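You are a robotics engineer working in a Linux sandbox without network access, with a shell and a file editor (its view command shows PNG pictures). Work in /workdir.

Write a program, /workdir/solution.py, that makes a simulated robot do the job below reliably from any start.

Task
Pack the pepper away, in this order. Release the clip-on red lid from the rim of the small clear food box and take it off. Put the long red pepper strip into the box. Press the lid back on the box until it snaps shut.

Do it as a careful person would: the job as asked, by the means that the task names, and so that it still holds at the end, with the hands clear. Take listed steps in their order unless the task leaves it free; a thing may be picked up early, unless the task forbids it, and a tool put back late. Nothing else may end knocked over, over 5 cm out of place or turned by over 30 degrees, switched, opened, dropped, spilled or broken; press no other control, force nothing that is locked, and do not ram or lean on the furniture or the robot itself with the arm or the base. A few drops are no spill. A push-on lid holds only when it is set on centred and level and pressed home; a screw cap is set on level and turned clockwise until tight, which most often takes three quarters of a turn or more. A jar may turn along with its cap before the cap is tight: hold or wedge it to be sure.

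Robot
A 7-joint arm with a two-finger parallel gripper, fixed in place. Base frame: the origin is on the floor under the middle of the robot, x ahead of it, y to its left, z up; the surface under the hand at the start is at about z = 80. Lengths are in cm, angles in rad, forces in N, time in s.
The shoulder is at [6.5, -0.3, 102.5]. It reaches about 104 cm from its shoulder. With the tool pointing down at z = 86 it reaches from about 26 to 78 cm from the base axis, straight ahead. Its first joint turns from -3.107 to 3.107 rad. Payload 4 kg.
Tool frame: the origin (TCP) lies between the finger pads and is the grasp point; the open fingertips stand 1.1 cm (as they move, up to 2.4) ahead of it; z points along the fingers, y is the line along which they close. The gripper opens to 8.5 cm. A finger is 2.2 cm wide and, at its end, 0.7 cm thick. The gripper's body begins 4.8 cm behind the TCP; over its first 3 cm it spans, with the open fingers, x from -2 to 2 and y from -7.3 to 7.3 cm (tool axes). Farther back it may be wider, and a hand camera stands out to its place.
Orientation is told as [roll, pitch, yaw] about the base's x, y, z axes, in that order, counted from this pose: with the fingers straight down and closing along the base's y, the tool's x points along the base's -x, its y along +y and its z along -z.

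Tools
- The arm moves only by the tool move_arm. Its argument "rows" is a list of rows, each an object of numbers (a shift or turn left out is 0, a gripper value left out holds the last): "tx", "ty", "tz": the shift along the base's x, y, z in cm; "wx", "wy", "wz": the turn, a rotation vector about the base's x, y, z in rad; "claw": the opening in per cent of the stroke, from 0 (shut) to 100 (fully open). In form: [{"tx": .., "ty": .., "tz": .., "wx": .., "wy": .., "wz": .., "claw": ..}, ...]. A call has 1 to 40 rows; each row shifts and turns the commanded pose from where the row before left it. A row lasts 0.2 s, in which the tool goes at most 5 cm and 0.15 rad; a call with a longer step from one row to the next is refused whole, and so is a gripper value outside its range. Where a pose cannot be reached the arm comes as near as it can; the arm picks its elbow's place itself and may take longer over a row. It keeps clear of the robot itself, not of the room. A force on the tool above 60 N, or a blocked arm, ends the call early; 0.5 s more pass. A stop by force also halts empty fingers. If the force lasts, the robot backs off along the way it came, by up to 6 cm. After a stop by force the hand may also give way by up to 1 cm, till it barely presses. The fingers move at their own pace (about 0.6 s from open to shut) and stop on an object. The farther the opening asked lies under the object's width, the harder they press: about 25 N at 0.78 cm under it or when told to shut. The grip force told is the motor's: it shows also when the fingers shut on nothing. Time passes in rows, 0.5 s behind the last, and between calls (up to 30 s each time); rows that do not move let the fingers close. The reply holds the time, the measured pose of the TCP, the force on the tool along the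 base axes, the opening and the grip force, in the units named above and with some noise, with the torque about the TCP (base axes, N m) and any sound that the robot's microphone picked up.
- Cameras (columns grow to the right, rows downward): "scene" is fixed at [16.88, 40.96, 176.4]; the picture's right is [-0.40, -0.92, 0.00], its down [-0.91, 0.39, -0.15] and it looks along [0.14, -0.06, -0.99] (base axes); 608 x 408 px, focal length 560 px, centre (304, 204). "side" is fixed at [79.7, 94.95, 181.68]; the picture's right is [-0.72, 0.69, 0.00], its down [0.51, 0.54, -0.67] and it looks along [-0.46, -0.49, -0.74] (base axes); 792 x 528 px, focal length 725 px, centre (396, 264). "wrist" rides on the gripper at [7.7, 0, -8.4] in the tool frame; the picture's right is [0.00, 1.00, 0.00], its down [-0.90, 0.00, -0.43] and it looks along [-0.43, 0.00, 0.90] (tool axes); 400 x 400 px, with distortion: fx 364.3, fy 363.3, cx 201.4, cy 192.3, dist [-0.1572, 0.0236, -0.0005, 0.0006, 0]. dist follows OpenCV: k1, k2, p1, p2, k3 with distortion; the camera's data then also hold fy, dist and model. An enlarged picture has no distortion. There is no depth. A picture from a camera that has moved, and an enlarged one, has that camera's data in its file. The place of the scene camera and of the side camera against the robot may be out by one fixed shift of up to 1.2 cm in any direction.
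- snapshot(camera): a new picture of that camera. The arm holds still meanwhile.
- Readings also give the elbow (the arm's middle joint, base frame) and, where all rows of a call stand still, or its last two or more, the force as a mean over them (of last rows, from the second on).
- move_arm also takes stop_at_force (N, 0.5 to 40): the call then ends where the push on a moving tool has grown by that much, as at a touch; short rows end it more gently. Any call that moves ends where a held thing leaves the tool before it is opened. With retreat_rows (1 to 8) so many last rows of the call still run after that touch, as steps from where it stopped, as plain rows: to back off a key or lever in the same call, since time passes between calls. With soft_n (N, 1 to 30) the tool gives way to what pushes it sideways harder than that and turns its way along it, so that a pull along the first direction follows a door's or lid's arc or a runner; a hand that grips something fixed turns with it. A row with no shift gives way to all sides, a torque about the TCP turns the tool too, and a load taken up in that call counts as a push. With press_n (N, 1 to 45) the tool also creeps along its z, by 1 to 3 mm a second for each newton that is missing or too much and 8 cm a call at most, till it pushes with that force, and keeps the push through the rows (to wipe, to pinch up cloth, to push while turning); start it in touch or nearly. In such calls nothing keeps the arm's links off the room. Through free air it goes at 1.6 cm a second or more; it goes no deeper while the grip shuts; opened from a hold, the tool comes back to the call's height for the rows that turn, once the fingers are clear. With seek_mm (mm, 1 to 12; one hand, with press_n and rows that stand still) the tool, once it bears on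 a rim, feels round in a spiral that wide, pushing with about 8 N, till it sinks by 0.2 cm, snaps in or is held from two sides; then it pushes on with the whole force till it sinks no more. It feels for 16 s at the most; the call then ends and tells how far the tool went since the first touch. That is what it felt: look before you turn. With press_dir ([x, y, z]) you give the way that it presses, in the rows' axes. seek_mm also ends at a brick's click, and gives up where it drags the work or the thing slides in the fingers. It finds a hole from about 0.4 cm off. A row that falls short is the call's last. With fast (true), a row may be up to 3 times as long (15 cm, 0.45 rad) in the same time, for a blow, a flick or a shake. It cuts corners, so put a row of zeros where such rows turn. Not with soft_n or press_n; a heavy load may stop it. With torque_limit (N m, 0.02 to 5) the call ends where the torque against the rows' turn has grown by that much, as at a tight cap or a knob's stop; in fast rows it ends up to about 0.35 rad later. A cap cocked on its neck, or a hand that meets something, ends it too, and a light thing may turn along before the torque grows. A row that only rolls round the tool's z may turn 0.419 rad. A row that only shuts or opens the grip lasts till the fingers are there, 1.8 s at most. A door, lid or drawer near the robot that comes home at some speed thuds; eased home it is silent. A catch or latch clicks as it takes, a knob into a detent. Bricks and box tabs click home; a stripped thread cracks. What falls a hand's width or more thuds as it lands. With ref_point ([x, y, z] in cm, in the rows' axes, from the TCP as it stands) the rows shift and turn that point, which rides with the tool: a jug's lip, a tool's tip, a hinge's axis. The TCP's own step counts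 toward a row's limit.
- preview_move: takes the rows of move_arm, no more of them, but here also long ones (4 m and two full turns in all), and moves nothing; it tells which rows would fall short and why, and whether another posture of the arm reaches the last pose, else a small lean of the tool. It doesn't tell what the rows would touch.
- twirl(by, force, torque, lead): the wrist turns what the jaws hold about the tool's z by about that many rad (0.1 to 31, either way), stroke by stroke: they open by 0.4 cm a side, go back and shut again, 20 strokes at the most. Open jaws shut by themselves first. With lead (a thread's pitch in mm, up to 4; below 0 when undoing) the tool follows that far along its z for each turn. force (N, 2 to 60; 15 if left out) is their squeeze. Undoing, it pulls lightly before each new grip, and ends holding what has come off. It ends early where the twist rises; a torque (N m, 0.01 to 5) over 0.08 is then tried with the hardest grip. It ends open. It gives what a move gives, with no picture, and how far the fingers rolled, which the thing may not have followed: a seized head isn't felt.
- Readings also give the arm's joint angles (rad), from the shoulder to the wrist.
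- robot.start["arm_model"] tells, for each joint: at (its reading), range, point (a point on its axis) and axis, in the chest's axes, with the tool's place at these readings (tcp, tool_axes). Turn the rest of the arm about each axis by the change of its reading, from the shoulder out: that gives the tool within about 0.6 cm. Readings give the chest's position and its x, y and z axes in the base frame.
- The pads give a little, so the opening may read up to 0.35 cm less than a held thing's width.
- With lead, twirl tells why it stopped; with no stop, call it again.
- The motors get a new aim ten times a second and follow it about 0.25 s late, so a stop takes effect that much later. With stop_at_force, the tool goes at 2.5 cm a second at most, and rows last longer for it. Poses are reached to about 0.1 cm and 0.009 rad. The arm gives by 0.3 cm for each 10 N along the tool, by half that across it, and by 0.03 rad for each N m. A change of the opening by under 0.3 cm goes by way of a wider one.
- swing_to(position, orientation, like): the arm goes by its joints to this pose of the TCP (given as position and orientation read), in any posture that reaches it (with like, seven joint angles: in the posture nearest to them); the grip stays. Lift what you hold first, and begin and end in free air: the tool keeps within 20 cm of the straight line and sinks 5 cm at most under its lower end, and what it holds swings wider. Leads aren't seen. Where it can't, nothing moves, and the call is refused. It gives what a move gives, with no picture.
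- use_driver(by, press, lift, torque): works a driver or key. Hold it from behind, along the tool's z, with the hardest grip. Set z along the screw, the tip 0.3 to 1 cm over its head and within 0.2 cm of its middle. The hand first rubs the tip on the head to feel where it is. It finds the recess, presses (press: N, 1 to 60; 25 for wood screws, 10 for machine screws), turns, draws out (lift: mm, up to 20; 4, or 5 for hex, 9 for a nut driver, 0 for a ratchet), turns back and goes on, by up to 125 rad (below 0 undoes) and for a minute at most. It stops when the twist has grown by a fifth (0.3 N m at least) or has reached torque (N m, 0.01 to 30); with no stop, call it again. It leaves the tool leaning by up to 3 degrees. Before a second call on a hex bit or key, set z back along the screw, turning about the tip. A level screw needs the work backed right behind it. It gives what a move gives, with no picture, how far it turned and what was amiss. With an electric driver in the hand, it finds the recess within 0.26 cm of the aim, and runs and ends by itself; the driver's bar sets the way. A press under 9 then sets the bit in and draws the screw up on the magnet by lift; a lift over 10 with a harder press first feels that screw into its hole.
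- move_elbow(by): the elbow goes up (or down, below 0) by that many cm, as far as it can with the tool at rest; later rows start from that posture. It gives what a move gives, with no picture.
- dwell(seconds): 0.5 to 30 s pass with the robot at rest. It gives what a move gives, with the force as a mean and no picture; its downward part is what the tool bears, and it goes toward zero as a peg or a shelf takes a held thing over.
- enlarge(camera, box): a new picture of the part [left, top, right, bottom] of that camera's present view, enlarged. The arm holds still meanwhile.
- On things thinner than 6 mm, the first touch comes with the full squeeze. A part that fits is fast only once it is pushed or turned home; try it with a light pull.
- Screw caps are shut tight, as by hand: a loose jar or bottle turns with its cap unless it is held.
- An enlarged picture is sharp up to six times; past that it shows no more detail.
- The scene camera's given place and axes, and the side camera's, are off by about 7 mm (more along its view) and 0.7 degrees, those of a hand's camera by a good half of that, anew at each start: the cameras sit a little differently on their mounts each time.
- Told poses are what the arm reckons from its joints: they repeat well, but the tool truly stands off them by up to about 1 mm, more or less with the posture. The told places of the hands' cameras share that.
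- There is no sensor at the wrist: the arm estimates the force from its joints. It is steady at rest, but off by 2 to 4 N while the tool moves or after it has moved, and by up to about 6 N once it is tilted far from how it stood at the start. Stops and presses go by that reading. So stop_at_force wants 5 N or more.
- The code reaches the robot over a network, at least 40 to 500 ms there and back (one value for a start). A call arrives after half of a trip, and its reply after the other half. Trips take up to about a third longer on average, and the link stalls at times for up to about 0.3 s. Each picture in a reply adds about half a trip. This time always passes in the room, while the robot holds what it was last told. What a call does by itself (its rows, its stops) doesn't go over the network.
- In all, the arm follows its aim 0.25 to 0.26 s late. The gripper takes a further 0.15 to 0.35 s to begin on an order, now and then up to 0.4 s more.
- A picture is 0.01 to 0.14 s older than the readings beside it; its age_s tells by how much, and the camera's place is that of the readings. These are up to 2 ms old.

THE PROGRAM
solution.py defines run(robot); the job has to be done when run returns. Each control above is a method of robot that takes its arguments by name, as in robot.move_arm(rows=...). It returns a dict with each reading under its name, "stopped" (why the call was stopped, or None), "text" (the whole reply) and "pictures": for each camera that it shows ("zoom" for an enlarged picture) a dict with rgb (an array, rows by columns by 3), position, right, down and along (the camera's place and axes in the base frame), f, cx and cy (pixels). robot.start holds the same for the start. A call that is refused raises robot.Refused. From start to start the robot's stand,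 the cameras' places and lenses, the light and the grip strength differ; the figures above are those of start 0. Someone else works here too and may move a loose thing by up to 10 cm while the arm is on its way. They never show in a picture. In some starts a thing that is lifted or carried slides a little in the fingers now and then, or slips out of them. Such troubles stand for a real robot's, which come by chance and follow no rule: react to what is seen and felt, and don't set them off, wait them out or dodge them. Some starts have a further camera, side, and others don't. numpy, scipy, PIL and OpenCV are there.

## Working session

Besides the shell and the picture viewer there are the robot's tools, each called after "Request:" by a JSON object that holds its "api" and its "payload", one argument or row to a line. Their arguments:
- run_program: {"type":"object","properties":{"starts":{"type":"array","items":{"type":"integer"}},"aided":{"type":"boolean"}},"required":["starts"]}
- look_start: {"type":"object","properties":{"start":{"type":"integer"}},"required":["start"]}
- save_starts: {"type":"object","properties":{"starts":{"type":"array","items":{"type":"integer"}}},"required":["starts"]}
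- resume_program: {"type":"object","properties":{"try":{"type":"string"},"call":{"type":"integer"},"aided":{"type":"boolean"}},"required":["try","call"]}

Start 0 reads:
clock: 0.0
position: [24.11, 28.89, 110.94]
orientation: [0.0, 0.0, 0.0]
force: [0.0, 0.0, 0.0]
ft_torque: [0.0, 0.0, 0.0]
grip_width: 8.53
gripper_force: 0.0
joint angles: [1.005, 0.066, -0.002, 1.587, 0.0, 1.489, 2.135]
elbow: [7.89, 2.09, 144.52]
chest position: [-0.01, -0.02, 102.46]
chest axes: [[1.0, 0.0004, 0.0], [-0.0004, 1.0, 0.0], [0.0, 0.0, 1.0]]
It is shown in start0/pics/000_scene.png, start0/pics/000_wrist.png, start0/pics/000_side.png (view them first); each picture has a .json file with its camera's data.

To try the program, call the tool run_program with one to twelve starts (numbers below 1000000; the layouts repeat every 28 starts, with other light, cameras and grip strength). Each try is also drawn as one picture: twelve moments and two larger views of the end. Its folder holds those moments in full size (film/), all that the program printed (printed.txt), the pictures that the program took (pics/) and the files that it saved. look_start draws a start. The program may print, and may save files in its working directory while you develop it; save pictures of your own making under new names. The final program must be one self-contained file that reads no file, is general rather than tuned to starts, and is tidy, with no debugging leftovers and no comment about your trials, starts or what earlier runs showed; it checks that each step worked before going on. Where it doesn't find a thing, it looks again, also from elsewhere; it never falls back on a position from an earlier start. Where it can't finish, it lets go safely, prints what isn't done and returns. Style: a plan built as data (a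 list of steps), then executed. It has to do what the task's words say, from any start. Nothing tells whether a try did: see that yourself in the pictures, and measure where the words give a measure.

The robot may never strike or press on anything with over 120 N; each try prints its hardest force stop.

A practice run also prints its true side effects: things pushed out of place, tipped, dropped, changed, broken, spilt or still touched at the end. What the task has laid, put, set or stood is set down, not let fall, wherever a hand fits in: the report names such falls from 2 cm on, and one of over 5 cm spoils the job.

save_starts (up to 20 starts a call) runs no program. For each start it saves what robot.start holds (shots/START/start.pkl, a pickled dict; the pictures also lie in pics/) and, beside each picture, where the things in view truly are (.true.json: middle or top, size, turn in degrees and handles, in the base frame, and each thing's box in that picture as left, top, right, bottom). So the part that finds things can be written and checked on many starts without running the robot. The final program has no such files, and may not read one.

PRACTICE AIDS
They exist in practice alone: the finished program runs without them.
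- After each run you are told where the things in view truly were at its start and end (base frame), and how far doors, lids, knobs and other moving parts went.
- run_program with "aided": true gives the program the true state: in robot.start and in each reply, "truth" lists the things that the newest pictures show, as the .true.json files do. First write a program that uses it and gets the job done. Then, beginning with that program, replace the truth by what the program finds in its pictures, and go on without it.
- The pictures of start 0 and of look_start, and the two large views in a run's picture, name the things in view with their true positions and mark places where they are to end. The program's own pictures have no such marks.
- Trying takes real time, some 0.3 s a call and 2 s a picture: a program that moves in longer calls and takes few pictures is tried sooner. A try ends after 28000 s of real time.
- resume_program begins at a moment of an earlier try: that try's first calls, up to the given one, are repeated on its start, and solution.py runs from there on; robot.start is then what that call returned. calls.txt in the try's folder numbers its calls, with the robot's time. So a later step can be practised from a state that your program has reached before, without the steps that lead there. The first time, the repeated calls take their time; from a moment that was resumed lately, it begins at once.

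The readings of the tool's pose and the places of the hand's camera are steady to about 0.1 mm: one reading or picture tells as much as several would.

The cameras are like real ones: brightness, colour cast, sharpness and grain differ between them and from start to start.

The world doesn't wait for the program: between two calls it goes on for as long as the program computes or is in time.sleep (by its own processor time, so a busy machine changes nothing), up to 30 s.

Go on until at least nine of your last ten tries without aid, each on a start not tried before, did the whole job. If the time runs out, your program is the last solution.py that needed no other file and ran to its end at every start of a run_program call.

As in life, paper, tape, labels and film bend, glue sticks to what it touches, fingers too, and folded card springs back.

```bash
cd /workdir; ls -laR . | head -50; cat start0/pics/*.json; nproc; free -g; python3 -V
```

```text
.:
total 16
drwxr-xr-x  4 agent agent 4096 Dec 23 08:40 .
drwxr-xr-x 22 root  root  4096 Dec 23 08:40 ..
drwxr-xr-x  2 agent agent 4096 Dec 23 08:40 pics
drwxr-xr-x  3 agent agent 4096 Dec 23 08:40 start0

./pics:
total 8
drwxr-xr-x 2 agent agent 4096 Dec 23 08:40 .
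drwxr-xr-x 4 agent agent 4096 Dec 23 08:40 ..

./start0:
total 12
drwxr-xr-x 3 agent agent 4096 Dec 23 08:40 .
drwxr-xr-x 4 agent agent 4096 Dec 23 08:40 ..
drwxr-xr-x 2 agent agent 4096 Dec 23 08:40 pics

./start0/pics:
total 1184
drwxr-xr-x 2 agent agent   4096 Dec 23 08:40 .
drwxr-xr-x 3 agent agent   4096 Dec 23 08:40 ..
-rw-r--r-- 1 agent agent    195 Jan  1  1970 000_scene.json
-rw-r--r-- 1 agent agent 356654 Jan  1  1970 000_scene.png
-rw-r--r-- 1 agent agent    193 Jan  1  1970 000_side.json
-rw-r--r-- 1 agent agent 657424 Jan  1  1970 000_side.png
-rw-r--r-- 1 agent agent    268 Jan  1  1970 000_wrist.json
-rw-r--r-- 1 agent agent 168322 Jan  1  1970 000_wrist.png
{"position": [16.88, 40.96, 176.4], "right": [-0.3959, -0.9183, 0.0], "down": [-0.9077, 0.3913, -0.1514], "along": [0.139, -0.0599, -0.9885], "f": 560.5, "cx": 304.0, "cy": 204.0, "age_s": 0.019}{"position": [79.7, 94.95, 181.68], "right": [-0.7242, 0.6896, 0.0], "down": [0.511, 0.5367, -0.6714], "along": [-0.463, -0.4863, -0.7411], "f": 725.3, "cx": 396.0, "cy": 264.0, "age_s": 0.039}{"position": [16.44, 28.85, 119.43], "right": [0.0, 1.0, 0.0004], "down": [0.9028, -0.0002, 0.4303], "along": [0.4303, 0.0004, -0.9028], "f": 364.3, "cx": 201.4, "cy": 192.3, "fy": 363.3, "dist": [-0.1572, 0.0236, -0.0005, 0.0006, 0], "model": "radial", "age_s": 0.04}2
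               total        used        free      shared  buff/cache   available
Mem:               3           0           3           0           0           3
Swap:              0           0           0
Python 3.13.15
```

View /workdir/start0/pics/000_scene.png

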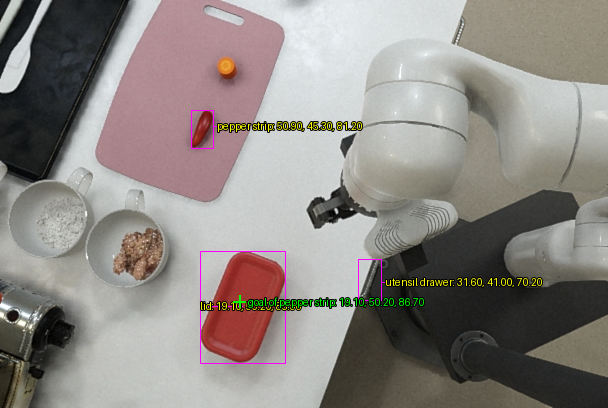

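View /workdir/start0/pics/000_wrist.png

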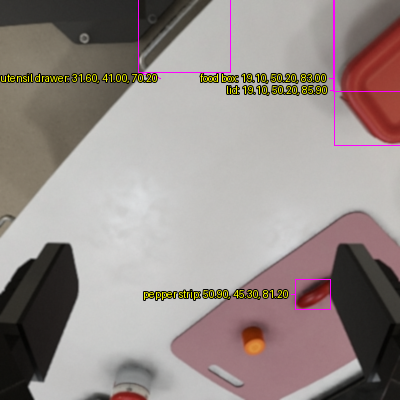

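View /workdir/start0/pics/000_side.png

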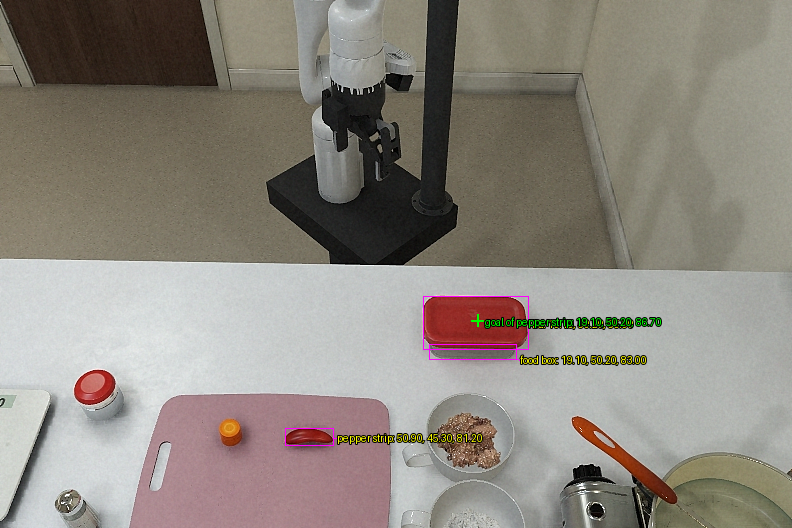

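Request:
{"api": "save_starts", "payload": {
  "starts": [0,1,2,3,4,5,6,7,8,9,10,11,12,13,14,15,16,17,18,19]
}}

```text
shots/0: start.pkl, pics/000_scene.true.json, pics/000_wrist.true.json, pics/000_side.true.json
shots/1: start.pkl, pics/000_scene.true.json, pics/000_wrist.true.json, pics/000_side.true.json
shots/2: start.pkl, pics/000_scene.true.json, pics/000_wrist.true.json, pics/000_side.true.json
shots/3: start.pkl, pics/000_scene.true.json, pics/000_wrist.true.json, pics/000_side.true.json
shots/4: start.pkl, pics/000_scene.true.json, pics/000_wrist.true.json, pics/000_side.true.json
shots/5: start.pkl, pics/000_scene.true.json, pics/000_wrist.true.json, pics/000_side.true.json
shots/6: start.pkl, pics/000_scene.true.json, pics/000_wrist.true.json, pics/000_side.true.json
shots/7: start.pkl, pics/000_scene.true.json, pics/000_wrist.true.json, pics/000_side.true.json
shots/8: start.pkl, pics/000_scene.true.json, pics/000_wrist.true.json, pics/000_side.true.json
shots/9: start.pkl, pics/000_scene.true.json, pics/000_wrist.true.json, pics/000_side.true.json
shots/10: start.pkl, pics/000_scene.true.json, pics/000_wrist.true.json, pics/000_side.true.json
shots/11: start.pkl, pics/000_scene.true.json, pics/000_wrist.true.json, pics/000_side.true.json
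shots/12: start.pkl, pics/000_scene.true.json, pics/000_wrist.true.json, pics/000_side.true.json
shots/13: start.pkl, pics/000_scene.true.json, pics/000_wrist.true.json, pics/000_side.true.json
shots/14: start.pkl, pics/000_scene.true.json, pics/000_wrist.true.json, pics/000_side.true.json
shots/15: start.pkl, pics/000_scene.true.json, pics/000_wrist.true.json, pics/000_side.true.json
shots/16: start.pkl, pics/000_scene.true.json, pics/000_wrist.true.json, pics/000_side.true.json
shots/17: start.pkl, pics/000_scene.true.json, pics/000_wrist.true.json, pics/000_side.true.json
shots/18: start.pkl, pics/000_scene.true.json, pics/000_wrist.true.json, pics/000_side.true.json
shots/19: start.pkl, pics/000_scene.true.json, pics/000_wrist.true.json, pics/000_side.true.json
```

```bash
cd /workdir; ls shots/0 shots/0/pics; for f in shots/0/pics/*.true.json; do echo $f; cat $f; echo; done; python3 -c "
import pickle
d=pickle.load(open('shots/0/start.pkl','rb'))
for k,v in d.items():
    if k=='pictures':
        for c,p in v.items(): print(c,{a:(b if a!='rgb' else b.shape) for a,b in p.items()})
    else: print(k,repr(v))
"; pip list 2>/dev/null
```

```text
shots/0:
pics
start.pkl

shots/0/pics:
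000_scene.json
000_scene.png
000_scene.true.json
000_side.json
000_side.png
000_side.true.json
000_wrist.json
000_wrist.png
000_wrist.true.json
shots/0/pics/000_scene.true.json
{"time_s": 0.0, "things": [{"name": "food box", "centre": [19.1, 50.2, 83.0], "size": [16.2, 9.0, 6.1], "yaw": -45.0, "tilt": 0, "foot_top_z": [80.0, 86.1]}, {"name": "pepper strip", "centre": [50.9, 45.3, 81.2], "size": [7.4, 2.5, 1.6], "yaw": -45.0, "tilt": 1, "foot_top_z": [80.4, 82.0], "box": [191, 110, 213, 148]}, {"name": "lid", "centre": [19.1, 50.2, 85.9], "size": [17.0, 9.8, 1.7], "yaw": -45.0, "tilt": 0, "foot_top_z": [85.1, 86.8], "box": [200, 251, 285, 363]}, {"name": "utensil drawer", "centre": [31.6, 41.0, 70.2], "handles": [[16.5, 25.8, 71.5]], "moves": "slides", "axis": [-0.71, -0.71, 0.0], "now": 0.0, "shut_open": [0.0, 33.0], "box": [358, 259, 381, 300]}]}
shots/0/pics/000_side.true.json
{"time_s": 0.0, "things": [{"name": "food box", "centre": [19.1, 50.2, 83.0], "size": [16.2, 9.0, 6.1], "yaw": -45.0, "tilt": 0, "foot_top_z": [80.0, 86.1], "box": [429, 344, 516, 359]}, {"name": "pepper strip", "centre": [50.9, 45.3, 81.2], "size": [7.4, 2.5, 1.6], "yaw": -45.0, "tilt": 1, "foot_top_z": [80.4, 82.0], "box": [285, 428, 333, 445]}, {"name": "lid", "centre": [19.1, 50.2, 85.9], "size": [17.0, 9.8, 1.7], "yaw": -45.0, "tilt": 0, "foot_top_z": [85.1, 86.8], "box": [423, 296, 528, 349]}, {"name": "utensil drawer", "centre": [31.6, 41.0, 70.2], "handles": [[16.5, 25.8, 71.5]], "moves": "slides", "axis": [-0.71, -0.71, 0.0], "now": 0.0, "shut_open": [0.0, 33.0]}]}
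shots/0/pics/000_wrist.true.json
{"time_s": 0.0, "things": [{"name": "food box", "centre": [19.1, 50.2, 83.0], "size": [16.2, 9.0, 6.1], "yaw": -45.0, "tilt": 0, "foot_top_z": [80.0, 86.1], "box": [333, -8, 421, 91]}, {"name": "pepper strip", "centre": [50.9, 45.3, 81.2], "size": [7.4, 2.5, 1.6], "yaw": -45.0, "tilt": 1, "foot_top_z": [80.4, 82.0], "box": [295, 279, 330, 309]}, {"name": "lid", "centre": [19.1, 50.2, 85.9], "size": [17.0, 9.8, 1.7], "yaw": -45.0, "tilt": 0, "foot_top_z": [85.1, 86.8], "box": [334, -3, 424, 145]}, {"name": "utensil drawer", "centre": [31.6, 41.0, 70.2], "handles": [[16.5, 25.8, 71.5]], "moves": "slides", "axis": [-0.71, -0.71, 0.0], "now": 0.0, "shut_open": [0.0, 33.0], "box": [138, -22, 230, 72]}]}
stopped None
text 'clock: 0.0\nposition: [24.11, 28.89, 110.94]\norientation: [0.0, 0.0, 0.0]\nforce: [0.0, 0.0, 0.0]\nft_torque: [0.0, 0.0, 0.0]\ngrip_width: 8.53\ngripper_force: 0.0\njoint angles: [1.005, 0.066, -0.002, 1.587, 0.0, 1.489, 2.135]\nelbow: [7.89, 2.09, 144.52]\nchest position: [-0.01, -0.02, 102.46]\nchest axes: [[1.0, 0.0004, 0.0], [-0.0004, 1.0, 0.0], [0.0, 0.0, 1.0]]'
clock 0.0
position [24.11, 28.89, 110.94]
orientation [0.0, 0.0, 0.0]
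force [0.0, 0.0, 0.0]
ft_torque [0.0, 0.0, 0.0]
grip_width 8.53
gripper_force 0.0
joint angles [1.005, 0.066, -0.002, 1.587, 0.0, 1.489, 2.135]
elbow [7.89, 2.09, 144.52]
chest position [-0.01, -0.02, 102.46]
chest axes [[1.0, 0.0004, 0.0], [-0.0004, 1.0, 0.0], [0.0, 0.0, 1.0]]
scene {'position': array([ 16.88,  40.96, 176.4 ]), 'right': array([-0.3959, -0.9183,  0.    ]), 'down': array([-0.9077,  0.3913, -0.1514]), 'along': array([ 0.139 , -0.0599, -0.9885]), 'f': 560.5, 'cx': 304.0, 'cy': 204.0, 'age_s': 0.019, 'rgb': (408, 608, 3)}
wrist {'position': array([ 16.44,  28.85, 119.43]), 'right': array([0.e+00, 1.e+00, 4.e-04]), 'down': array([ 9.028e-01, -2.000e-04,  4.303e-01]), 'along': array([ 4.303e-01,  4.000e-04, -9.028e-01]), 'f': 364.3, 'cx': 201.4, 'cy': 192.3, 'fy': 363.3, 'dist': array([-0.1572,  0.0236, -0.0005,  0.0006,  0.    ]), 'model': 'radial', 'age_s': 0.04, 'rgb': (400, 400, 3)}
side {'position': array([ 79.7 ,  94.95, 181.68]), 'right': array([-0.7242,  0.6896,  0.    ]), 'down': array([ 0.511 ,  0.5367, -0.6714]), 'along': array([-0.463 , -0.4863, -0.7411]), 'f': 725.3, 'cx': 396.0, 'cy': 264.0, 'age_s': 0.039, 'rgb': (528, 792, 3)}
arm_model {'at': [1.00583, 0.06597, -0.00157, 1.5872, 0.00087, 1.48859, 2.13436], 'range': [[-3.05433, 3.05433], [-2.19911, 2.19911], [-3.05433, 3.05433], [0.03491, 2.53073], [-3.05433, 3.05433], [-2.04204, 2.04204], [-3.05433, 3.05433]], 'point': [[6.0, 0.0, -12.84], [6.45, -0.29, 0.0], [7.73, 0.54, 20.99], [7.94, 2.05, 41.98], [18.5, 19.96, 40.27], [24.12, 28.89, 39.4], [24.11, 28.89, 22.65]], 'axis': [[0.0, 0.0, 1.0], [-0.8446, 0.5354, 0.0], [-0.0353, -0.0557, -0.9978], [-0.8454, 0.5342, 0.0001], [-0.5324, -0.8425, 0.0823], [-0.8454, 0.5341, -0.0007], [-0.0005, 0.0006, 1.0]], 'slides': [False, False, False, False, False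, False, False], 'tcp': [24.12, 28.88, 8.45], 'tool_axes': [[-1.0, -0.0001, -0.0005], [-0.0001, 1.0, -0.0006], [0.0005, -0.0006, -1.0]]}
```

Request:
{"api": "save_starts", "payload": {
  "starts": [20,21,22,23,24,25,26,27,28,29,30,31,32,33,34,35,36,37,38,39]
}}

```text
shots/20: start.pkl, pics/000_scene.true.json, pics/000_wrist.true.json, pics/000_side.true.json
shots/21: start.pkl, pics/000_scene.true.json, pics/000_wrist.true.json, pics/000_side.true.json
shots/22: start.pkl, pics/000_scene.true.json, pics/000_wrist.true.json, pics/000_side.true.json
shots/23: start.pkl, pics/000_scene.true.json, pics/000_wrist.true.json, pics/000_side.true.json
shots/24: start.pkl, pics/000_scene.true.json, pics/000_wrist.true.json, pics/000_side.true.json
shots/25: start.pkl, pics/000_scene.true.json, pics/000_wrist.true.json, pics/000_side.true.json
shots/26: start.pkl, pics/000_scene.true.json, pics/000_wrist.true.json, pics/000_side.true.json
shots/27: start.pkl, pics/000_scene.true.json, pics/000_wrist.true.json, pics/000_side.true.json
shots/28: start.pkl, pics/000_scene.true.json, pics/000_wrist.true.json, pics/000_side.true.json
shots/29: start.pkl, pics/000_scene.true.json, pics/000_wrist.true.json, pics/000_side.true.json
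shots/30: start.pkl, pics/000_scene.true.json, pics/000_wrist.true.json, pics/000_side.true.json
shots/31: start.pkl, pics/000_scene.true.json, pics/000_wrist.true.json, pics/000_side.true.json
shots/32: start.pkl, pics/000_scene.true.json, pics/000_wrist.true.json, pics/000_side.true.json
shots/33: start.pkl, pics/000_scene.true.json, pics/000_wrist.true.json, pics/000_side.true.json
shots/34: start.pkl, pics/000_scene.true.json, pics/000_wrist.true.json, pics/000_side.true.json
shots/35: start.pkl, pics/000_scene.true.json, pics/000_wrist.true.json, pics/000_side.true.json
shots/36: start.pkl, pics/000_scene.true.json, pics/000_wrist.true.json, pics/000_side.true.json
shots/37: start.pkl, pics/000_scene.true.json, pics/000_wrist.true.json, pics/000_side.true.json
shots/38: start.pkl, pics/000_scene.true.json, pics/000_wrist.true.json, pics/000_side.true.json
shots/39: start.pkl, pics/000_scene.true.json, pics/000_wrist.true.json, pics/000_side.true.json
```

```bash
cd /workdir; cat > summ.py <<'E'
import pickle,json,glob,sys,os
import numpy as np
for s in sorted(int(x) for x in os.listdir('shots')):
    d=pickle.load(open(f'shots/{s}/start.pkl','rb'))
    th={}
    for f in glob.glob(f'shots/{s}/pics/*.true.json'):
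        for t in json.load(open(f))['things']: th[t['name']]=t
    print(s,d['position'],d['orientation'],list(d['pictures']),d['pictures']['scene']['position'],d['pictures']['scene']['rgb'].shape,d['chest position'])
    for n,t in th.items():
        print('     ',n,t['centre'],t.get('size'),t.get('yaw'),t.get('foot_top_z'))
E
python3 summ.py
```

```text
0 [24.11, 28.89, 110.94] [0.0, 0.0, 0.0] ['scene', 'wrist', 'side'] [ 16.88  40.96 176.4 ] (408, 608, 3) [-0.01, -0.02, 102.46]
      food box [19.1, 50.2, 83.0] [16.2, 9.0, 6.1] -45.0 [80.0, 86.1]
      pepper strip [50.9, 45.3, 81.2] [7.4, 2.5, 1.6] -45.0 [80.4, 82.0]
      lid [19.1, 50.2, 85.9] [17.0, 9.8, 1.7] -45.0 [85.1, 86.8]
      utensil drawer [31.6, 41.0, 70.2] None None None
1 [4.06, 37.4, 117.54] [0.002, 0.0, 0.002] ['scene', 'wrist', 'side'] [ 68.71  25.43 203.43] (408, 608, 3) [0.0, 0.04, 102.47]
      food box [22.6, 53.7, 83.0] [16.2, 9.0, 6.1] -45.0 [80.0, 86.1]
      pepper strip [54.5, 48.9, 81.2] [7.4, 2.5, 1.6] -45.0 [80.4, 82.0]
      lid [22.6, 53.7, 85.9] [17.0, 9.8, 1.7] -45.0 [85.1, 86.8]
2 [11.14, 35.98, 109.35] [0.002, 0.0, 0.0] ['scene', 'wrist', 'side'] [ 50.83  31.07 170.1 ] (408, 608, 3) [-0.0, 0.02, 102.5]
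      food box [15.5, 53.7, 83.0] [16.2, 9.0, 6.1] -45.0 [80.0, 86.1]
      pepper strip [47.4, 48.8, 81.2] [7.4, 2.5, 1.6] -45.0 [80.4, 82.0]
      lid [15.5, 53.7, 85.9] [17.0, 9.8, 1.7] -45.0 [85.1, 86.8]
      utensil drawer [28.1, 44.5, 70.2] None None None
3 [43.61, -14.72, 113.36] [0.0, -0.002, 0.0] ['scene', 'wrist', 'side'] [ 68.07  -3.25 168.52] (408, 608, 3) [0.0, 0.0, 102.49]
      food box [44.0, 27.0, 83.0] [16.2, 9.0, 6.1] -90.0 [80.0, 86.1]
      pepper strip [63.1, 1.0, 81.2] [7.4, 2.5, 1.6] -90.0 [80.4, 82.0]
      kitchen timer dial [57.5, -32.5, 84.8] None None None
      carrot piece [63.0, -11.0, 81.8] [3.3, 3.3, 3.0] -90.0 [80.2, 83.4]
      kitchen timer [57.5, -32.5, 81.7] [6.2, 6.2, 3.4] -80.0 [80.0, 83.4]
      chopping board [68.0, -4.9, 80.2] [37.3, 25.9, 0.4] -90.0 [80.0, 80.4]
4 [10.46, 36.18, 113.01] [0.0, 0.0, 0.0] ['scene', 'wrist', 'side'] [ 41.77   7.92 206.  ] (408, 608, 3) [-0.01, 0.02, 102.48]
      food box [19.1, 50.2, 83.0] [16.2, 9.0, 6.1] -45.0 [80.0, 86.1]
      pepper strip [50.9, 45.3, 81.2] [7.4, 2.5, 1.6] -45.0 [80.4, 82.0]
      lid [19.1, 50.2, 85.9] [17.0, 9.8, 1.7] -45.0 [85.1, 86.8]
5 [45.7, 18.8, 114.65] [0.0, 0.0, 0.0] ['scene', 'wrist', 'side'] [ 12.31  45.69 171.84] (408, 608, 3) [0.01, 0.01, 102.45]
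      food box [22.6, 53.7, 83.0] [16.2, 9.0, 6.1] -45.0 [80.0, 86.1]
      pepper strip [54.5, 48.9, 81.2] [7.4, 2.5, 1.6] -45.0 [80.4, 82.0]
      kitchen timer dial [74.2, 21.2, 84.8] None None None
      carrot piece [62.9, 40.4, 81.8] [3.3, 3.3, 3.0] -45.0 [80.2, 83.4]
      kitchen timer [74.2, 21.2, 81.7] [6.2, 6.2, 3.4] -35.0 [80.0, 83.4]
6 [47.37, 26.63, 109.14] [-0.002, -0.001, -0.002] ['scene', 'wrist', 'side'] [  5.13  53.02 170.39] (408, 608, 3) [-0.01, 0.01, 102.48]
      food box [15.5, 53.7, 83.0] [16.2, 9.0, 6.1] -45.0 [80.0, 86.1]
      pepper strip [47.4, 48.8, 81.2] [7.4, 2.5, 1.6] -45.0 [80.4, 82.0]
      carrot piece [55.8, 40.4, 81.8] [3.3, 3.3, 3.0] -45.0 [80.2, 83.4]
      kitchen timer dial [67.2, 21.2, 84.8] None None None
      kitchen timer [67.2, 21.2, 81.7] [6.2, 6.2, 3.4] -35.0 [80.0, 83.4]
      chopping board [55.1, 48.2, 80.2] [37.3, 25.9, 0.4] -45.0 [80.0, 80.4]
      salt shaker [78.8, 37.2, 84.4] [4.2, 4.2, 8.8] -45.0 [80.0, 88.8]
      linen drawer [60.5, 12.1, 70.2] None None None
7 [43.72, 14.28, 107.9] [0.0, 0.0, 0.0] ['scene', 'wrist', 'side'] [ 33.02  39.21 170.94] (408, 608, 3) [0.0, -0.0, 102.47]
      food box [44.0, 27.0, 83.0] [16.2, 9.0, 6.1] -90.0 [80.0, 86.1]
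      pepper strip [63.1, 1.0, 81.2] [7.4, 2.5, 1.6] -90.0 [80.4, 82.0]
      lid [44.0, 27.0, 85.9] [17.0, 9.8, 1.7] -90.0 [85.1, 86.8]
      minced chicken [63.4, 25.2, 82.0] None None None
      mince cup [65.7, 23.4, 83.8] [16.6, 12.7, 7.5] -72.0 [80.0, 87.5]
      chicken morsel [66.7, 28.2, 82.1] None None None
      utensil drawer [46.3, 11.6, 70.2] None None None
      carrot piece [63.0, -11.0, 81.8] [3.3, 3.3, 3.0] -90.0 [80.2, 83.4]
      chopping board [68.0, -4.9, 80.2] [37.3, 25.9, 0.4] -90.0 [80.0, 80.4]
      starch cup [78.8, 23.6, 83.8] [16.6, 12.7, 7.5] -99.0 [80.0, 87.5]
8 [18.58, 32.66, 115.44] [0.0, 0.002, 0.002] ['scene', 'wrist', 'side'] [ 43.71  21.27 172.45] (408, 608, 3) [0.01, -0.01, 102.5]
      food box [19.1, 50.2, 83.0] [16.2, 9.0, 6.1] -45.0 [80.0, 86.1]
      pepper strip [51.0, 45.3, 81.2] [7.4, 2.5, 1.6] -45.0 [80.4, 82.0]
      lid [19.1, 50.2, 85.9] [17.0, 9.8, 1.7] -45.0 [85.1, 86.8]
9 [4.74, 37.23, 113.03] [-0.002, 0.0, 0.0] ['scene', 'wrist', 'side'] [ 26.25  62.95 174.67] (408, 608, 3) [-0.0, -0.0, 102.49]
      food box [22.6, 53.7, 83.0] [16.2, 9.0, 6.1] -45.0 [80.0, 86.1]
      pepper strip [54.5, 48.8, 81.2] [7.4, 2.5, 1.6] -45.0 [80.4, 82.0]
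      lid [22.6, 53.7, 85.9] [17.0, 9.8, 1.7] -45.0 [85.1, 86.8]
10 [20.0, 31.87, 110.59] [0.0, 0.0, 0.002] ['scene', 'wrist', 'side'] [ 21.57  37.95 176.03] (408, 608, 3) [0.01, 0.0, 102.47]
      food box [15.5, 53.7, 83.0] [16.2, 9.0, 6.1] -45.0 [80.0, 86.1]
      pepper strip [47.4, 48.8, 81.2] [7.4, 2.5, 1.6] -45.0 [80.4, 82.0]
      lid [15.5, 53.7, 85.9] [17.0, 9.8, 1.7] -45.0 [85.1, 86.8]
      utensil drawer [28.1, 44.5, 70.2] None None None
11 [43.58, -14.78, 108.89] [0.0, -0.002, 0.002] ['scene', 'wrist', 'side'] [ 51.09   7.09 173.82] (408, 608, 3) [-0.0, -0.0, 102.49]
      food box [44.0, 27.0, 83.0] [16.2, 9.0, 6.1] -90.0 [80.0, 86.1]
      pepper strip [63.1, 1.0, 81.2] [7.4, 2.5, 1.6] -90.0 [80.4, 82.0]
      kitchen timer dial [57.5, -32.5, 84.8] None None None
      carrot piece [63.0, -11.0, 81.8] [3.3, 3.3, 3.0] -90.0 [80.2, 83.4]
      kitchen timer [57.5, -32.5, 81.7] [6.2, 6.2, 3.4] -80.0 [80.0, 83.4]
      chopping board [68.0, -4.9, 80.2] [37.3, 25.9, 0.4] -90.0 [80.0, 80.4]
      salt shaker [77.0, -29.5, 84.4] [4.2, 4.2, 8.8] -90.0 [80.0, 88.8]
12 [37.99, 31.8, 112.51] [0.002, 0.0, 0.002] ['scene', 'wrist', 'side'] [ 14.56  45.9  175.88] (408, 608, 3) [-0.01, 0.01, 102.47]
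      food box [19.1, 50.2, 83.0] [16.2, 9.0, 6.1] -45.0 [80.0, 86.1]
      pepper strip [50.9, 45.3, 81.2] [7.4, 2.5, 1.6] -45.0 [80.4, 82.0]
      lid [19.1, 50.2, 85.9] [17.0, 9.8, 1.7] -45.0 [85.1, 86.8]
      carrot piece [59.4, 36.8, 81.8] [3.3, 3.3, 3.0] -45.0 [80.2, 83.4]
      chopping board [58.6, 44.7, 80.2] [37.3, 25.9, 0.4] -45.0 [80.0, 80.4]
      mince cup [36.9, 63.1, 83.8] [16.6, 12.7, 7.5] -27.0 [80.0, 87.5]
      minced chicken [34.1, 62.7, 82.0] None None None
      utensil drawer [31.6, 41.0, 70.2] None None None
13 [44.47, 31.26, 107.79] [0.0, 0.0, 0.0] ['scene', 'wrist', 'side'] [ 20.15  27.88 174.83] (408, 608, 3) [0.01, -0.0, 102.51]
      food box [22.6, 53.7, 83.0] [16.2, 9.0, 6.1] -45.0 [80.0, 86.1]
      pepper strip [54.5, 48.8, 81.2] [7.4, 2.5, 1.6] -45.0 [80.4, 82.0]
      carrot piece [62.9, 40.3, 81.8] [3.3, 3.3, 3.0] -45.0 [80.2, 83.4]
      chopping board [62.2, 48.2, 80.2] [37.3, 25.9, 0.4] -45.0 [80.0, 80.4]
      lid [22.6, 53.7, 85.9] [17.0, 9.8, 1.7] -45.0 [85.1, 86.8]
      kitchen timer dial [74.2, 21.2, 84.8] None None None
      kitchen timer [74.2, 21.2, 81.7] [6.2, 6.2, 3.4] -35.0 [80.0, 83.4]
      utensil drawer [35.2, 44.5, 70.2] None None None
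      mince cup [40.5, 66.6, 83.8] [16.6, 12.7, 7.5] -27.0 [80.0, 87.5]
      minced chicken [37.6, 66.2, 82.0] None None None
14 [-3.62, 37.47, 110.58] [-0.002, 0.004, -0.002] ['scene', 'wrist', 'side'] [ 28.98  12.63 170.21] (408, 608, 3) [0.01, 0.01, 102.46]
      food box [15.5, 53.7, 83.0] [16.2, 9.0, 6.1] -45.0 [80.0, 86.1]
      pepper strip [47.4, 48.8, 81.2] [7.4, 2.5, 1.6] -45.0 [80.4, 82.0]
      lid [15.5, 53.7, 85.9] [17.0, 9.8, 1.7] -45.0 [85.1, 86.8]
15 [37.4, 4.85, 114.96] [0.002, -0.002, 0.0] ['scene', 'wrist', 'side'] [ 55.88   5.98 174.39] (408, 608, 3) [-0.0, -0.02, 102.47]
      food box [44.0, 27.0, 83.0] [16.2, 9.0, 6.1] -90.0 [80.0, 86.1]
      pepper strip [63.1, 1.0, 81.2] [7.4, 2.5, 1.6] -90.0 [80.4, 82.0]
      lid [44.0, 27.0, 85.9] [17.0, 9.8, 1.7] -90.0 [85.1, 86.8]
      carrot piece [63.0, -11.0, 81.8] [3.3, 3.3, 3.0] -90.0 [80.2, 83.4]
16 [35.29, 13.06, 116.3] [-0.001, -0.002, 0.0] ['scene', 'wrist', 'side'] [ 21.42  52.64 173.88] (408, 608, 3) [0.01, -0.0, 102.49]
      food box [19.1, 50.2, 83.0] [16.2, 9.0, 6.1] -45.0 [80.0, 86.1]
      pepper strip [50.9, 45.3, 81.2] [7.4, 2.5, 1.6] -45.0 [80.4, 82.0]
17 [-7.61, 36.85, 109.64] [0.0, 0.0, 0.002] ['scene', 'wrist', 'side'] [ 32.25  69.62 211.81] (408, 608, 3) [-0.01, 0.01, 102.47]
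      food box [22.6, 53.7, 83.0] [16.2, 9.0, 6.1] -45.0 [80.0, 86.1]
      pepper strip [54.5, 48.9, 81.2] [7.4, 2.5, 1.6] -45.0 [80.4, 82.0]
      lid [22.6, 53.7, 85.9] [17.0, 9.8, 1.7] -45.0 [85.1, 86.8]
18 [-9.69, 36.34, 115.12] [0.0, 0.0, 0.0] ['scene', 'wrist', 'side'] [ 26.91  49.77 177.78] (408, 608, 3) [-0.02, -0.0, 102.47]
      food box [15.5, 53.7, 83.0] [16.2, 9.0, 6.1] -45.0 [80.0, 86.1]
      pepper strip [47.4, 48.8, 81.2] [7.4, 2.5, 1.6] -45.0 [80.4, 82.0]
      lid [15.5, 53.7, 85.9] [17.0, 9.8, 1.7] -45.0 [85.1, 86.8]
19 [35.17, 29.64, 115.49] [0.0, 0.0, -0.002] ['scene', 'wrist', 'side'] [ 60.26 -11.17 169.56] (408, 608, 3) [-0.01, 0.01, 102.47]
      food box [44.0, 27.0, 83.0] [16.2, 9.0, 6.1] -90.0 [80.0, 86.1]
      pepper strip [63.1, 1.0, 81.2] [7.4, 2.5, 1.6] -90.0 [80.4, 82.0]
      lid [44.0, 27.0, 85.9] [17.0, 9.8, 1.7] -90.0 [85.1, 86.8]
      minced chicken [63.4, 25.2, 82.0] None None None
      mince cup [65.7, 23.4, 83.8] [16.6, 12.7, 7.5] -72.0 [80.0, 87.5]
20 [25.2, 27.95, 115.27] [0.0, 0.0, 0.002] ['scene', 'wrist', 'side'] [ 50.91  41.01 171.11] (408, 608, 3) [-0.0, 0.0, 102.5]
      food box [15.5, 53.7, 83.0] [16.2, 9.0, 6.1] -45.0 [80.0, 86.1]
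      pepper strip [47.4, 48.8, 81.2] [7.4, 2.5, 1.6] -45.0 [80.4, 82.0]
      lid [15.5, 53.7, 85.9] [17.0, 9.8, 1.7] -45.0 [85.1, 86.8]
21 [43.84, -2.1, 114.64] [0.0, -0.001, -0.002] ['scene', 'wrist', 'side'] [  2.38  31.35 202.  ] (408, 608, 3) [0.0, 0.01, 102.47]
      food box [44.0, 27.0, 83.0] [16.2, 9.0, 6.1] -90.0 [80.0, 86.1]
      pepper strip [63.1, 1.0, 81.2] [7.4, 2.5, 1.6] -90.0 [80.4, 82.0]
      carrot piece [63.0, -11.0, 81.8] [3.3, 3.3, 3.0] -90.0 [80.2, 83.4]
      lid [44.0, 27.0, 85.9] [17.0, 9.8, 1.7] -90.0 [85.1, 86.8]
      chopping board [68.0, -4.9, 80.2] [37.3, 25.9, 0.4] -90.0 [80.0, 80.4]
      kitchen timer dial [57.5, -32.5, 84.8] None None None
22 [6.71, 36.99, 109.89] [0.002, 0.0, 0.0] ['scene', 'wrist', 'side'] [ 22.23  35.29 175.81] (408, 608, 3) [-0.02, 0.02, 102.49]
      food box [15.5, 53.7, 83.0] [16.2, 9.0, 6.1] -45.0 [80.0, 86.1]
      pepper strip [47.4, 48.8, 81.2] [7.4, 2.5, 1.6] -45.0 [80.4, 82.0]
      lid [15.5, 53.7, 85.9] [17.0, 9.8, 1.7] -45.0 [85.1, 86.8]
23 [37.59, -2.12, 116.22] [0.0, 0.0, 0.0] ['scene', 'wrist', 'side'] [ 29.95  29.77 173.21] (408, 608, 3) [0.01, 0.02, 102.47]
      food box [44.0, 27.0, 83.0] [16.2, 9.0, 6.1] -90.0 [80.0, 86.1]
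      pepper strip [63.1, 1.0, 81.2] [7.4, 2.5, 1.6] -90.0 [80.4, 82.0]
      lid [44.0, 27.0, 85.9] [17.0, 9.8, 1.7] -90.0 [85.1, 86.8]
      carrot piece [63.0, -11.0, 81.8] [3.3, 3.3, 3.0] -90.0 [80.2, 83.4]
24 [19.48, 32.2, 113.62] [0.0, 0.0, -0.002] ['scene', 'wrist', 'side'] [ 24.68  55.25 175.31] (408, 608, 3) [-0.01, -0.0, 102.48]
      food box [15.6, 53.7, 83.0] [16.2, 9.0, 6.1] -45.0 [80.0, 86.1]
      pepper strip [47.4, 48.8, 81.2] [7.4, 2.5, 1.6] -45.0 [80.4, 82.0]
      lid [15.6, 53.7, 85.9] [17.0, 9.8, 1.7] -45.0 [85.1, 86.8]
25 [21.75, 30.7, 113.7] [0.0, 0.0, 0.0] ['scene', 'wrist', 'side'] [ 41.92  44.14 169.6 ] (408, 608, 3) [-0.0, -0.01, 102.49]
      food box [44.0, 27.0, 83.0] [16.2, 9.0, 6.1] -90.0 [80.0, 86.1]
      pepper strip [63.1, 1.0, 81.2] [7.4, 2.5, 1.6] -90.0 [80.4, 82.0]
      lid [44.0, 27.0, 85.9] [17.0, 9.8, 1.7] -90.0 [85.1, 86.8]
26 [-9.1, 36.52, 110.0] [0.001, 0.0, 0.0] ['scene', 'wrist', 'side'] [ 21.4   12.68 172.87] (408, 608, 3) [0.0, -0.0, 102.48]
      food box [15.5, 53.7, 83.0] [16.2, 9.0, 6.1] -45.0 [80.0, 86.1]
      pepper strip [47.4, 48.8, 81.2] [7.4, 2.5, 1.6] -45.0 [80.4, 82.0]
      lid [15.5, 53.7, 85.9] [17.0, 9.8, 1.7] -45.0 [85.1, 86.8]
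27 [22.36, 39.11, 108.25] [0.002, -0.002, -0.002] ['scene', 'wrist', 'side'] [ 52.79  27.37 175.42] (408, 608, 3) [0.0, 0.02, 102.46]
      food box [44.0, 27.0, 83.0] [16.2, 9.0, 6.1] -90.0 [80.0, 86.1]
      pepper strip [63.1, 1.0, 81.2] [7.4, 2.5, 1.6] -90.0 [80.4, 82.0]
      lid [44.0, 27.0, 85.9] [17.0, 9.8, 1.7] -90.0 [85.1, 86.8]
28 [18.01, 32.99, 116.08] [0.0, 0.0, 0.002] ['scene', 'wrist', 'side'] [ 16.1   33.21 175.96] (408, 608, 3) [0.0, 0.01, 102.47]
      food box [19.1, 50.2, 83.0] [16.2, 9.0, 6.1] -45.0 [80.0, 86.1]
      pepper strip [50.9, 45.3, 81.2] [7.4, 2.5, 1.6] -45.0 [80.4, 82.0]
      lid [19.1, 50.2, 85.9] [17.0, 9.8, 1.7] -45.0 [85.1, 86.8]
29 [33.56, 17.0, 112.91] [0.0, 0.002, 0.002] ['scene', 'wrist', 'side'] [ 51.85  30.12 172.26] (408, 608, 3) [0.01, 0.03, 102.48]
      food box [22.6, 53.7, 83.0] [16.2, 9.0, 6.1] -45.0 [80.0, 86.1]
      pepper strip [54.5, 48.9, 81.2] [7.4, 2.5, 1.6] -45.0 [80.4, 82.0]
30 [21.45, 40.64, 109.16] [0.002, 0.0, 0.0] ['scene', 'wrist', 'side'] [ 16.37  62.7  173.4 ] (408, 608, 3) [-0.0, 0.0, 102.48]
      food box [15.5, 53.7, 83.0] [16.2, 9.0, 6.1] -45.0 [80.0, 86.1]
      pepper strip [47.4, 48.8, 81.2] [7.4, 2.5, 1.6] -45.0 [80.4, 82.0]
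      lid [15.5, 53.7, 85.9] [17.0, 9.8, 1.7] -45.0 [85.1, 86.8]
      minced chicken [30.5, 66.2, 82.0] None None None
      mince cup [33.4, 66.6, 83.8] [16.6, 12.7, 7.5] -27.0 [80.0, 87.5]
      utensil drawer [28.1, 44.5, 70.2] None None None
      chicken morsel [30.8, 70.7, 82.1] None None None
      carrot piece [55.8, 40.4, 81.8] [3.3, 3.3, 3.0] -45.0 [80.2, 83.4]
31 [27.77, 25.47, 116.51] [0.0, 0.0, 0.0] ['scene', 'wrist', 'side'] [ 55.24  -0.34 173.58] (408, 608, 3) [0.0, -0.0, 102.49]
      food box [44.0, 27.0, 83.0] [16.2, 9.0, 6.1] -90.0 [80.0, 86.1]
      pepper strip [63.1, 1.0, 81.2] [7.4, 2.5, 1.6] -90.0 [80.4, 82.0]
      lid [44.0, 27.0, 85.9] [17.0, 9.8, 1.7] -90.0 [85.1, 86.8]
32 [27.61, 25.58, 116.41] [0.0, 0.0, 0.002] ['scene', 'wrist', 'side'] [  6.35  52.65 173.34] (408, 608, 3) [0.0, 0.0, 102.48]
      food box [19.1, 50.2, 83.0] [16.2, 9.0, 6.1] -45.0 [80.0, 86.1]
      pepper strip [50.9, 45.3, 81.2] [7.4, 2.5, 1.6] -45.0 [80.4, 82.0]
      lid [19.1, 50.2, 85.9] [17.0, 9.8, 1.7] -45.0 [85.1, 86.8]
33 [32.94, 32.05, 109.59] [0.0, 0.0, 0.0] ['scene', 'wrist', 'side'] [ 55.74  48.37 172.36] (408, 608, 3) [0.0, 0.01, 102.49]
      food box [22.6, 53.7, 83.0] [16.2, 9.0, 6.1] -45.0 [80.0, 86.1]
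      pepper strip [54.5, 48.9, 81.2] [7.4, 2.5, 1.6] -45.0 [80.4, 82.0]
      lid [22.6, 53.7, 85.9] [17.0, 9.8, 1.7] -45.0 [85.1, 86.8]
      utensil drawer [35.1, 44.5, 70.2] None None None
      carrot piece [62.9, 40.4, 81.8] [3.3, 3.3, 3.0] -45.0 [80.2, 83.4]
      minced chicken [37.6, 66.2, 82.0] None None None
      mince cup [40.5, 66.6, 83.8] [16.6, 12.7, 7.5] -27.0 [80.0, 87.5]
      chopping board [62.1, 48.2, 80.2] [37.3, 25.9, 0.4] -45.0 [80.0, 80.4]
34 [2.6, 37.54, 112.33] [0.0, 0.0, 0.002] ['scene', 'wrist', 'side'] [ 51.37  53.57 170.23] (408, 608, 3) [0.02, -0.01, 102.46]
      food box [15.6, 53.7, 83.0] [16.2, 9.0, 6.1] -45.0 [80.0, 86.1]
      pepper strip [47.4, 48.8, 81.2] [7.4, 2.5, 1.6] -45.0 [80.4, 82.0]
      lid [15.6, 53.7, 85.9] [17.0, 9.8, 1.7] -45.0 [85.1, 86.8]
35 [45.75, 4.58, 111.3] [0.0, 0.0, 0.0] ['scene', 'wrist', 'side'] [ 31.05  23.52 174.49] (408, 608, 3) [-0.01, 0.0, 102.48]
      food box [44.0, 27.0, 83.0] [16.2, 9.0, 6.1] -90.0 [80.0, 86.1]
      pepper strip [63.1, 1.0, 81.2] [7.4, 2.5, 1.6] -90.0 [80.4, 82.0]
      lid [44.0, 27.0, 85.9] [17.0, 9.8, 1.7] -90.0 [85.1, 86.8]
      carrot piece [63.0, -11.0, 81.8] [3.3, 3.3, 3.0] -90.0 [80.2, 83.4]
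      chopping board [68.0, -4.9, 80.2] [37.3, 25.9, 0.4] -90.0 [80.0, 80.4]
      mince cup [65.7, 23.4, 83.8] [16.6, 12.7, 7.5] -72.0 [80.0, 87.5]
      minced chicken [63.4, 25.2, 82.0] None None None
      utensil drawer [46.3, 11.6, 70.2] None None None
      chicken morsel [66.7, 28.2, 82.1] None None None
36 [-8.9, 36.49, 114.46] [-0.003, 0.0, 0.002] ['scene', 'wrist', 'side'] [ 25.99  52.08 178.12] (408, 608, 3) [-0.0, -0.01, 102.47]
      food box [19.1, 50.2, 83.0] [16.2, 9.0, 6.1] -45.0 [80.0, 86.1]
      pepper strip [50.9, 45.3, 81.2] [7.4, 2.5, 1.6] -45.0 [80.4, 82.0]
      lid [19.1, 50.2, 85.9] [17.0, 9.8, 1.7] -45.0 [85.1, 86.8]
37 [26.48, 33.4, 113.15] [0.0, 0.0, 0.0] ['scene', 'wrist', 'side'] [ 45.05  51.46 175.15] (408, 608, 3) [-0.0, -0.0, 102.47]
      food box [22.6, 53.7, 83.0] [16.2, 9.0, 6.1] -45.0 [80.0, 86.1]
      pepper strip [54.5, 48.8, 81.2] [7.4, 2.5, 1.6] -45.0 [80.4, 82.0]
      lid [22.6, 53.7, 85.9] [17.0, 9.8, 1.7] -45.0 [85.1, 86.8]
38 [16.25, 33.94, 116.21] [0.0, 0.0, 0.002] ['scene', 'wrist', 'side'] [ -5.02  51.34 170.24] (408, 608, 3) [-0.01, 0.01, 102.46]
      food box [15.5, 53.7, 83.0] [16.2, 9.0, 6.1] -45.0 [80.0, 86.1]
      pepper strip [47.4, 48.8, 81.2] [7.4, 2.5, 1.6] -45.0 [80.4, 82.0]
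      lid [15.5, 53.7, 85.9] [17.0, 9.8, 1.7] -45.0 [85.1, 86.8]
39 [37.26, 5.35, 114.78] [0.0, 0.0, 0.0] ['scene', 'wrist', 'side'] [ 10.42  27.5  205.38] (408, 608, 3) [0.01, 0.0, 102.5]
      food box [44.0, 27.0, 83.0] [16.2, 9.0, 6.1] -90.0 [80.0, 86.1]
      pepper strip [63.1, 1.0, 81.2] [7.4, 2.5, 1.6] -90.0 [80.4, 82.0]
      lid [44.0, 27.0, 85.9] [17.0, 9.8, 1.7] -90.0 [85.1, 86.8]
      carrot piece [63.0, -11.0, 81.8] [3.3, 3.3, 3.0] -90.0 [80.2, 83.4]
```

```bash
cd /workdir; mkdir -p v; cat > mont.py <<'E'
import pickle,sys,numpy as np,cv2
from PIL import Image
def mont(ims,cols,w=None):
    h=max(i.shape[0] for i in ims); w=max(i.shape[1] for i in ims)
    rows=(len(ims)+cols-1)//cols
    o=np.zeros((rows*h,cols*w,3),np.uint8)
    for k,i in enumerate(ims): o[k//cols*h:k//cols*h+i.shape[0],k%cols*w:k%cols*w+i.shape[1]]=i
    return o
if __name__=='__main__':
    cam=sys.argv[1]; ss=[int(x) for x in sys.argv[3:]]
    ims=[]
    for s in ss:
        i=pickle.load(open(f'shots/{s}/start.pkl','rb'))['pictures'][cam]['rgb'].copy()
        cv2.putText(i,str(s),(5,25),0,0.9,(255,255,0),2); ims.append(i)
    Image.fromarray(mont(ims,3)).save(sys.argv[2])
E
python3 mont.py scene v/m1.png 1 2 3 4 5 6 7 8 9 10 11 12; python3 mont.py side v/m2.png 1 2 3 4 5 7
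```

```text
(no output)
```

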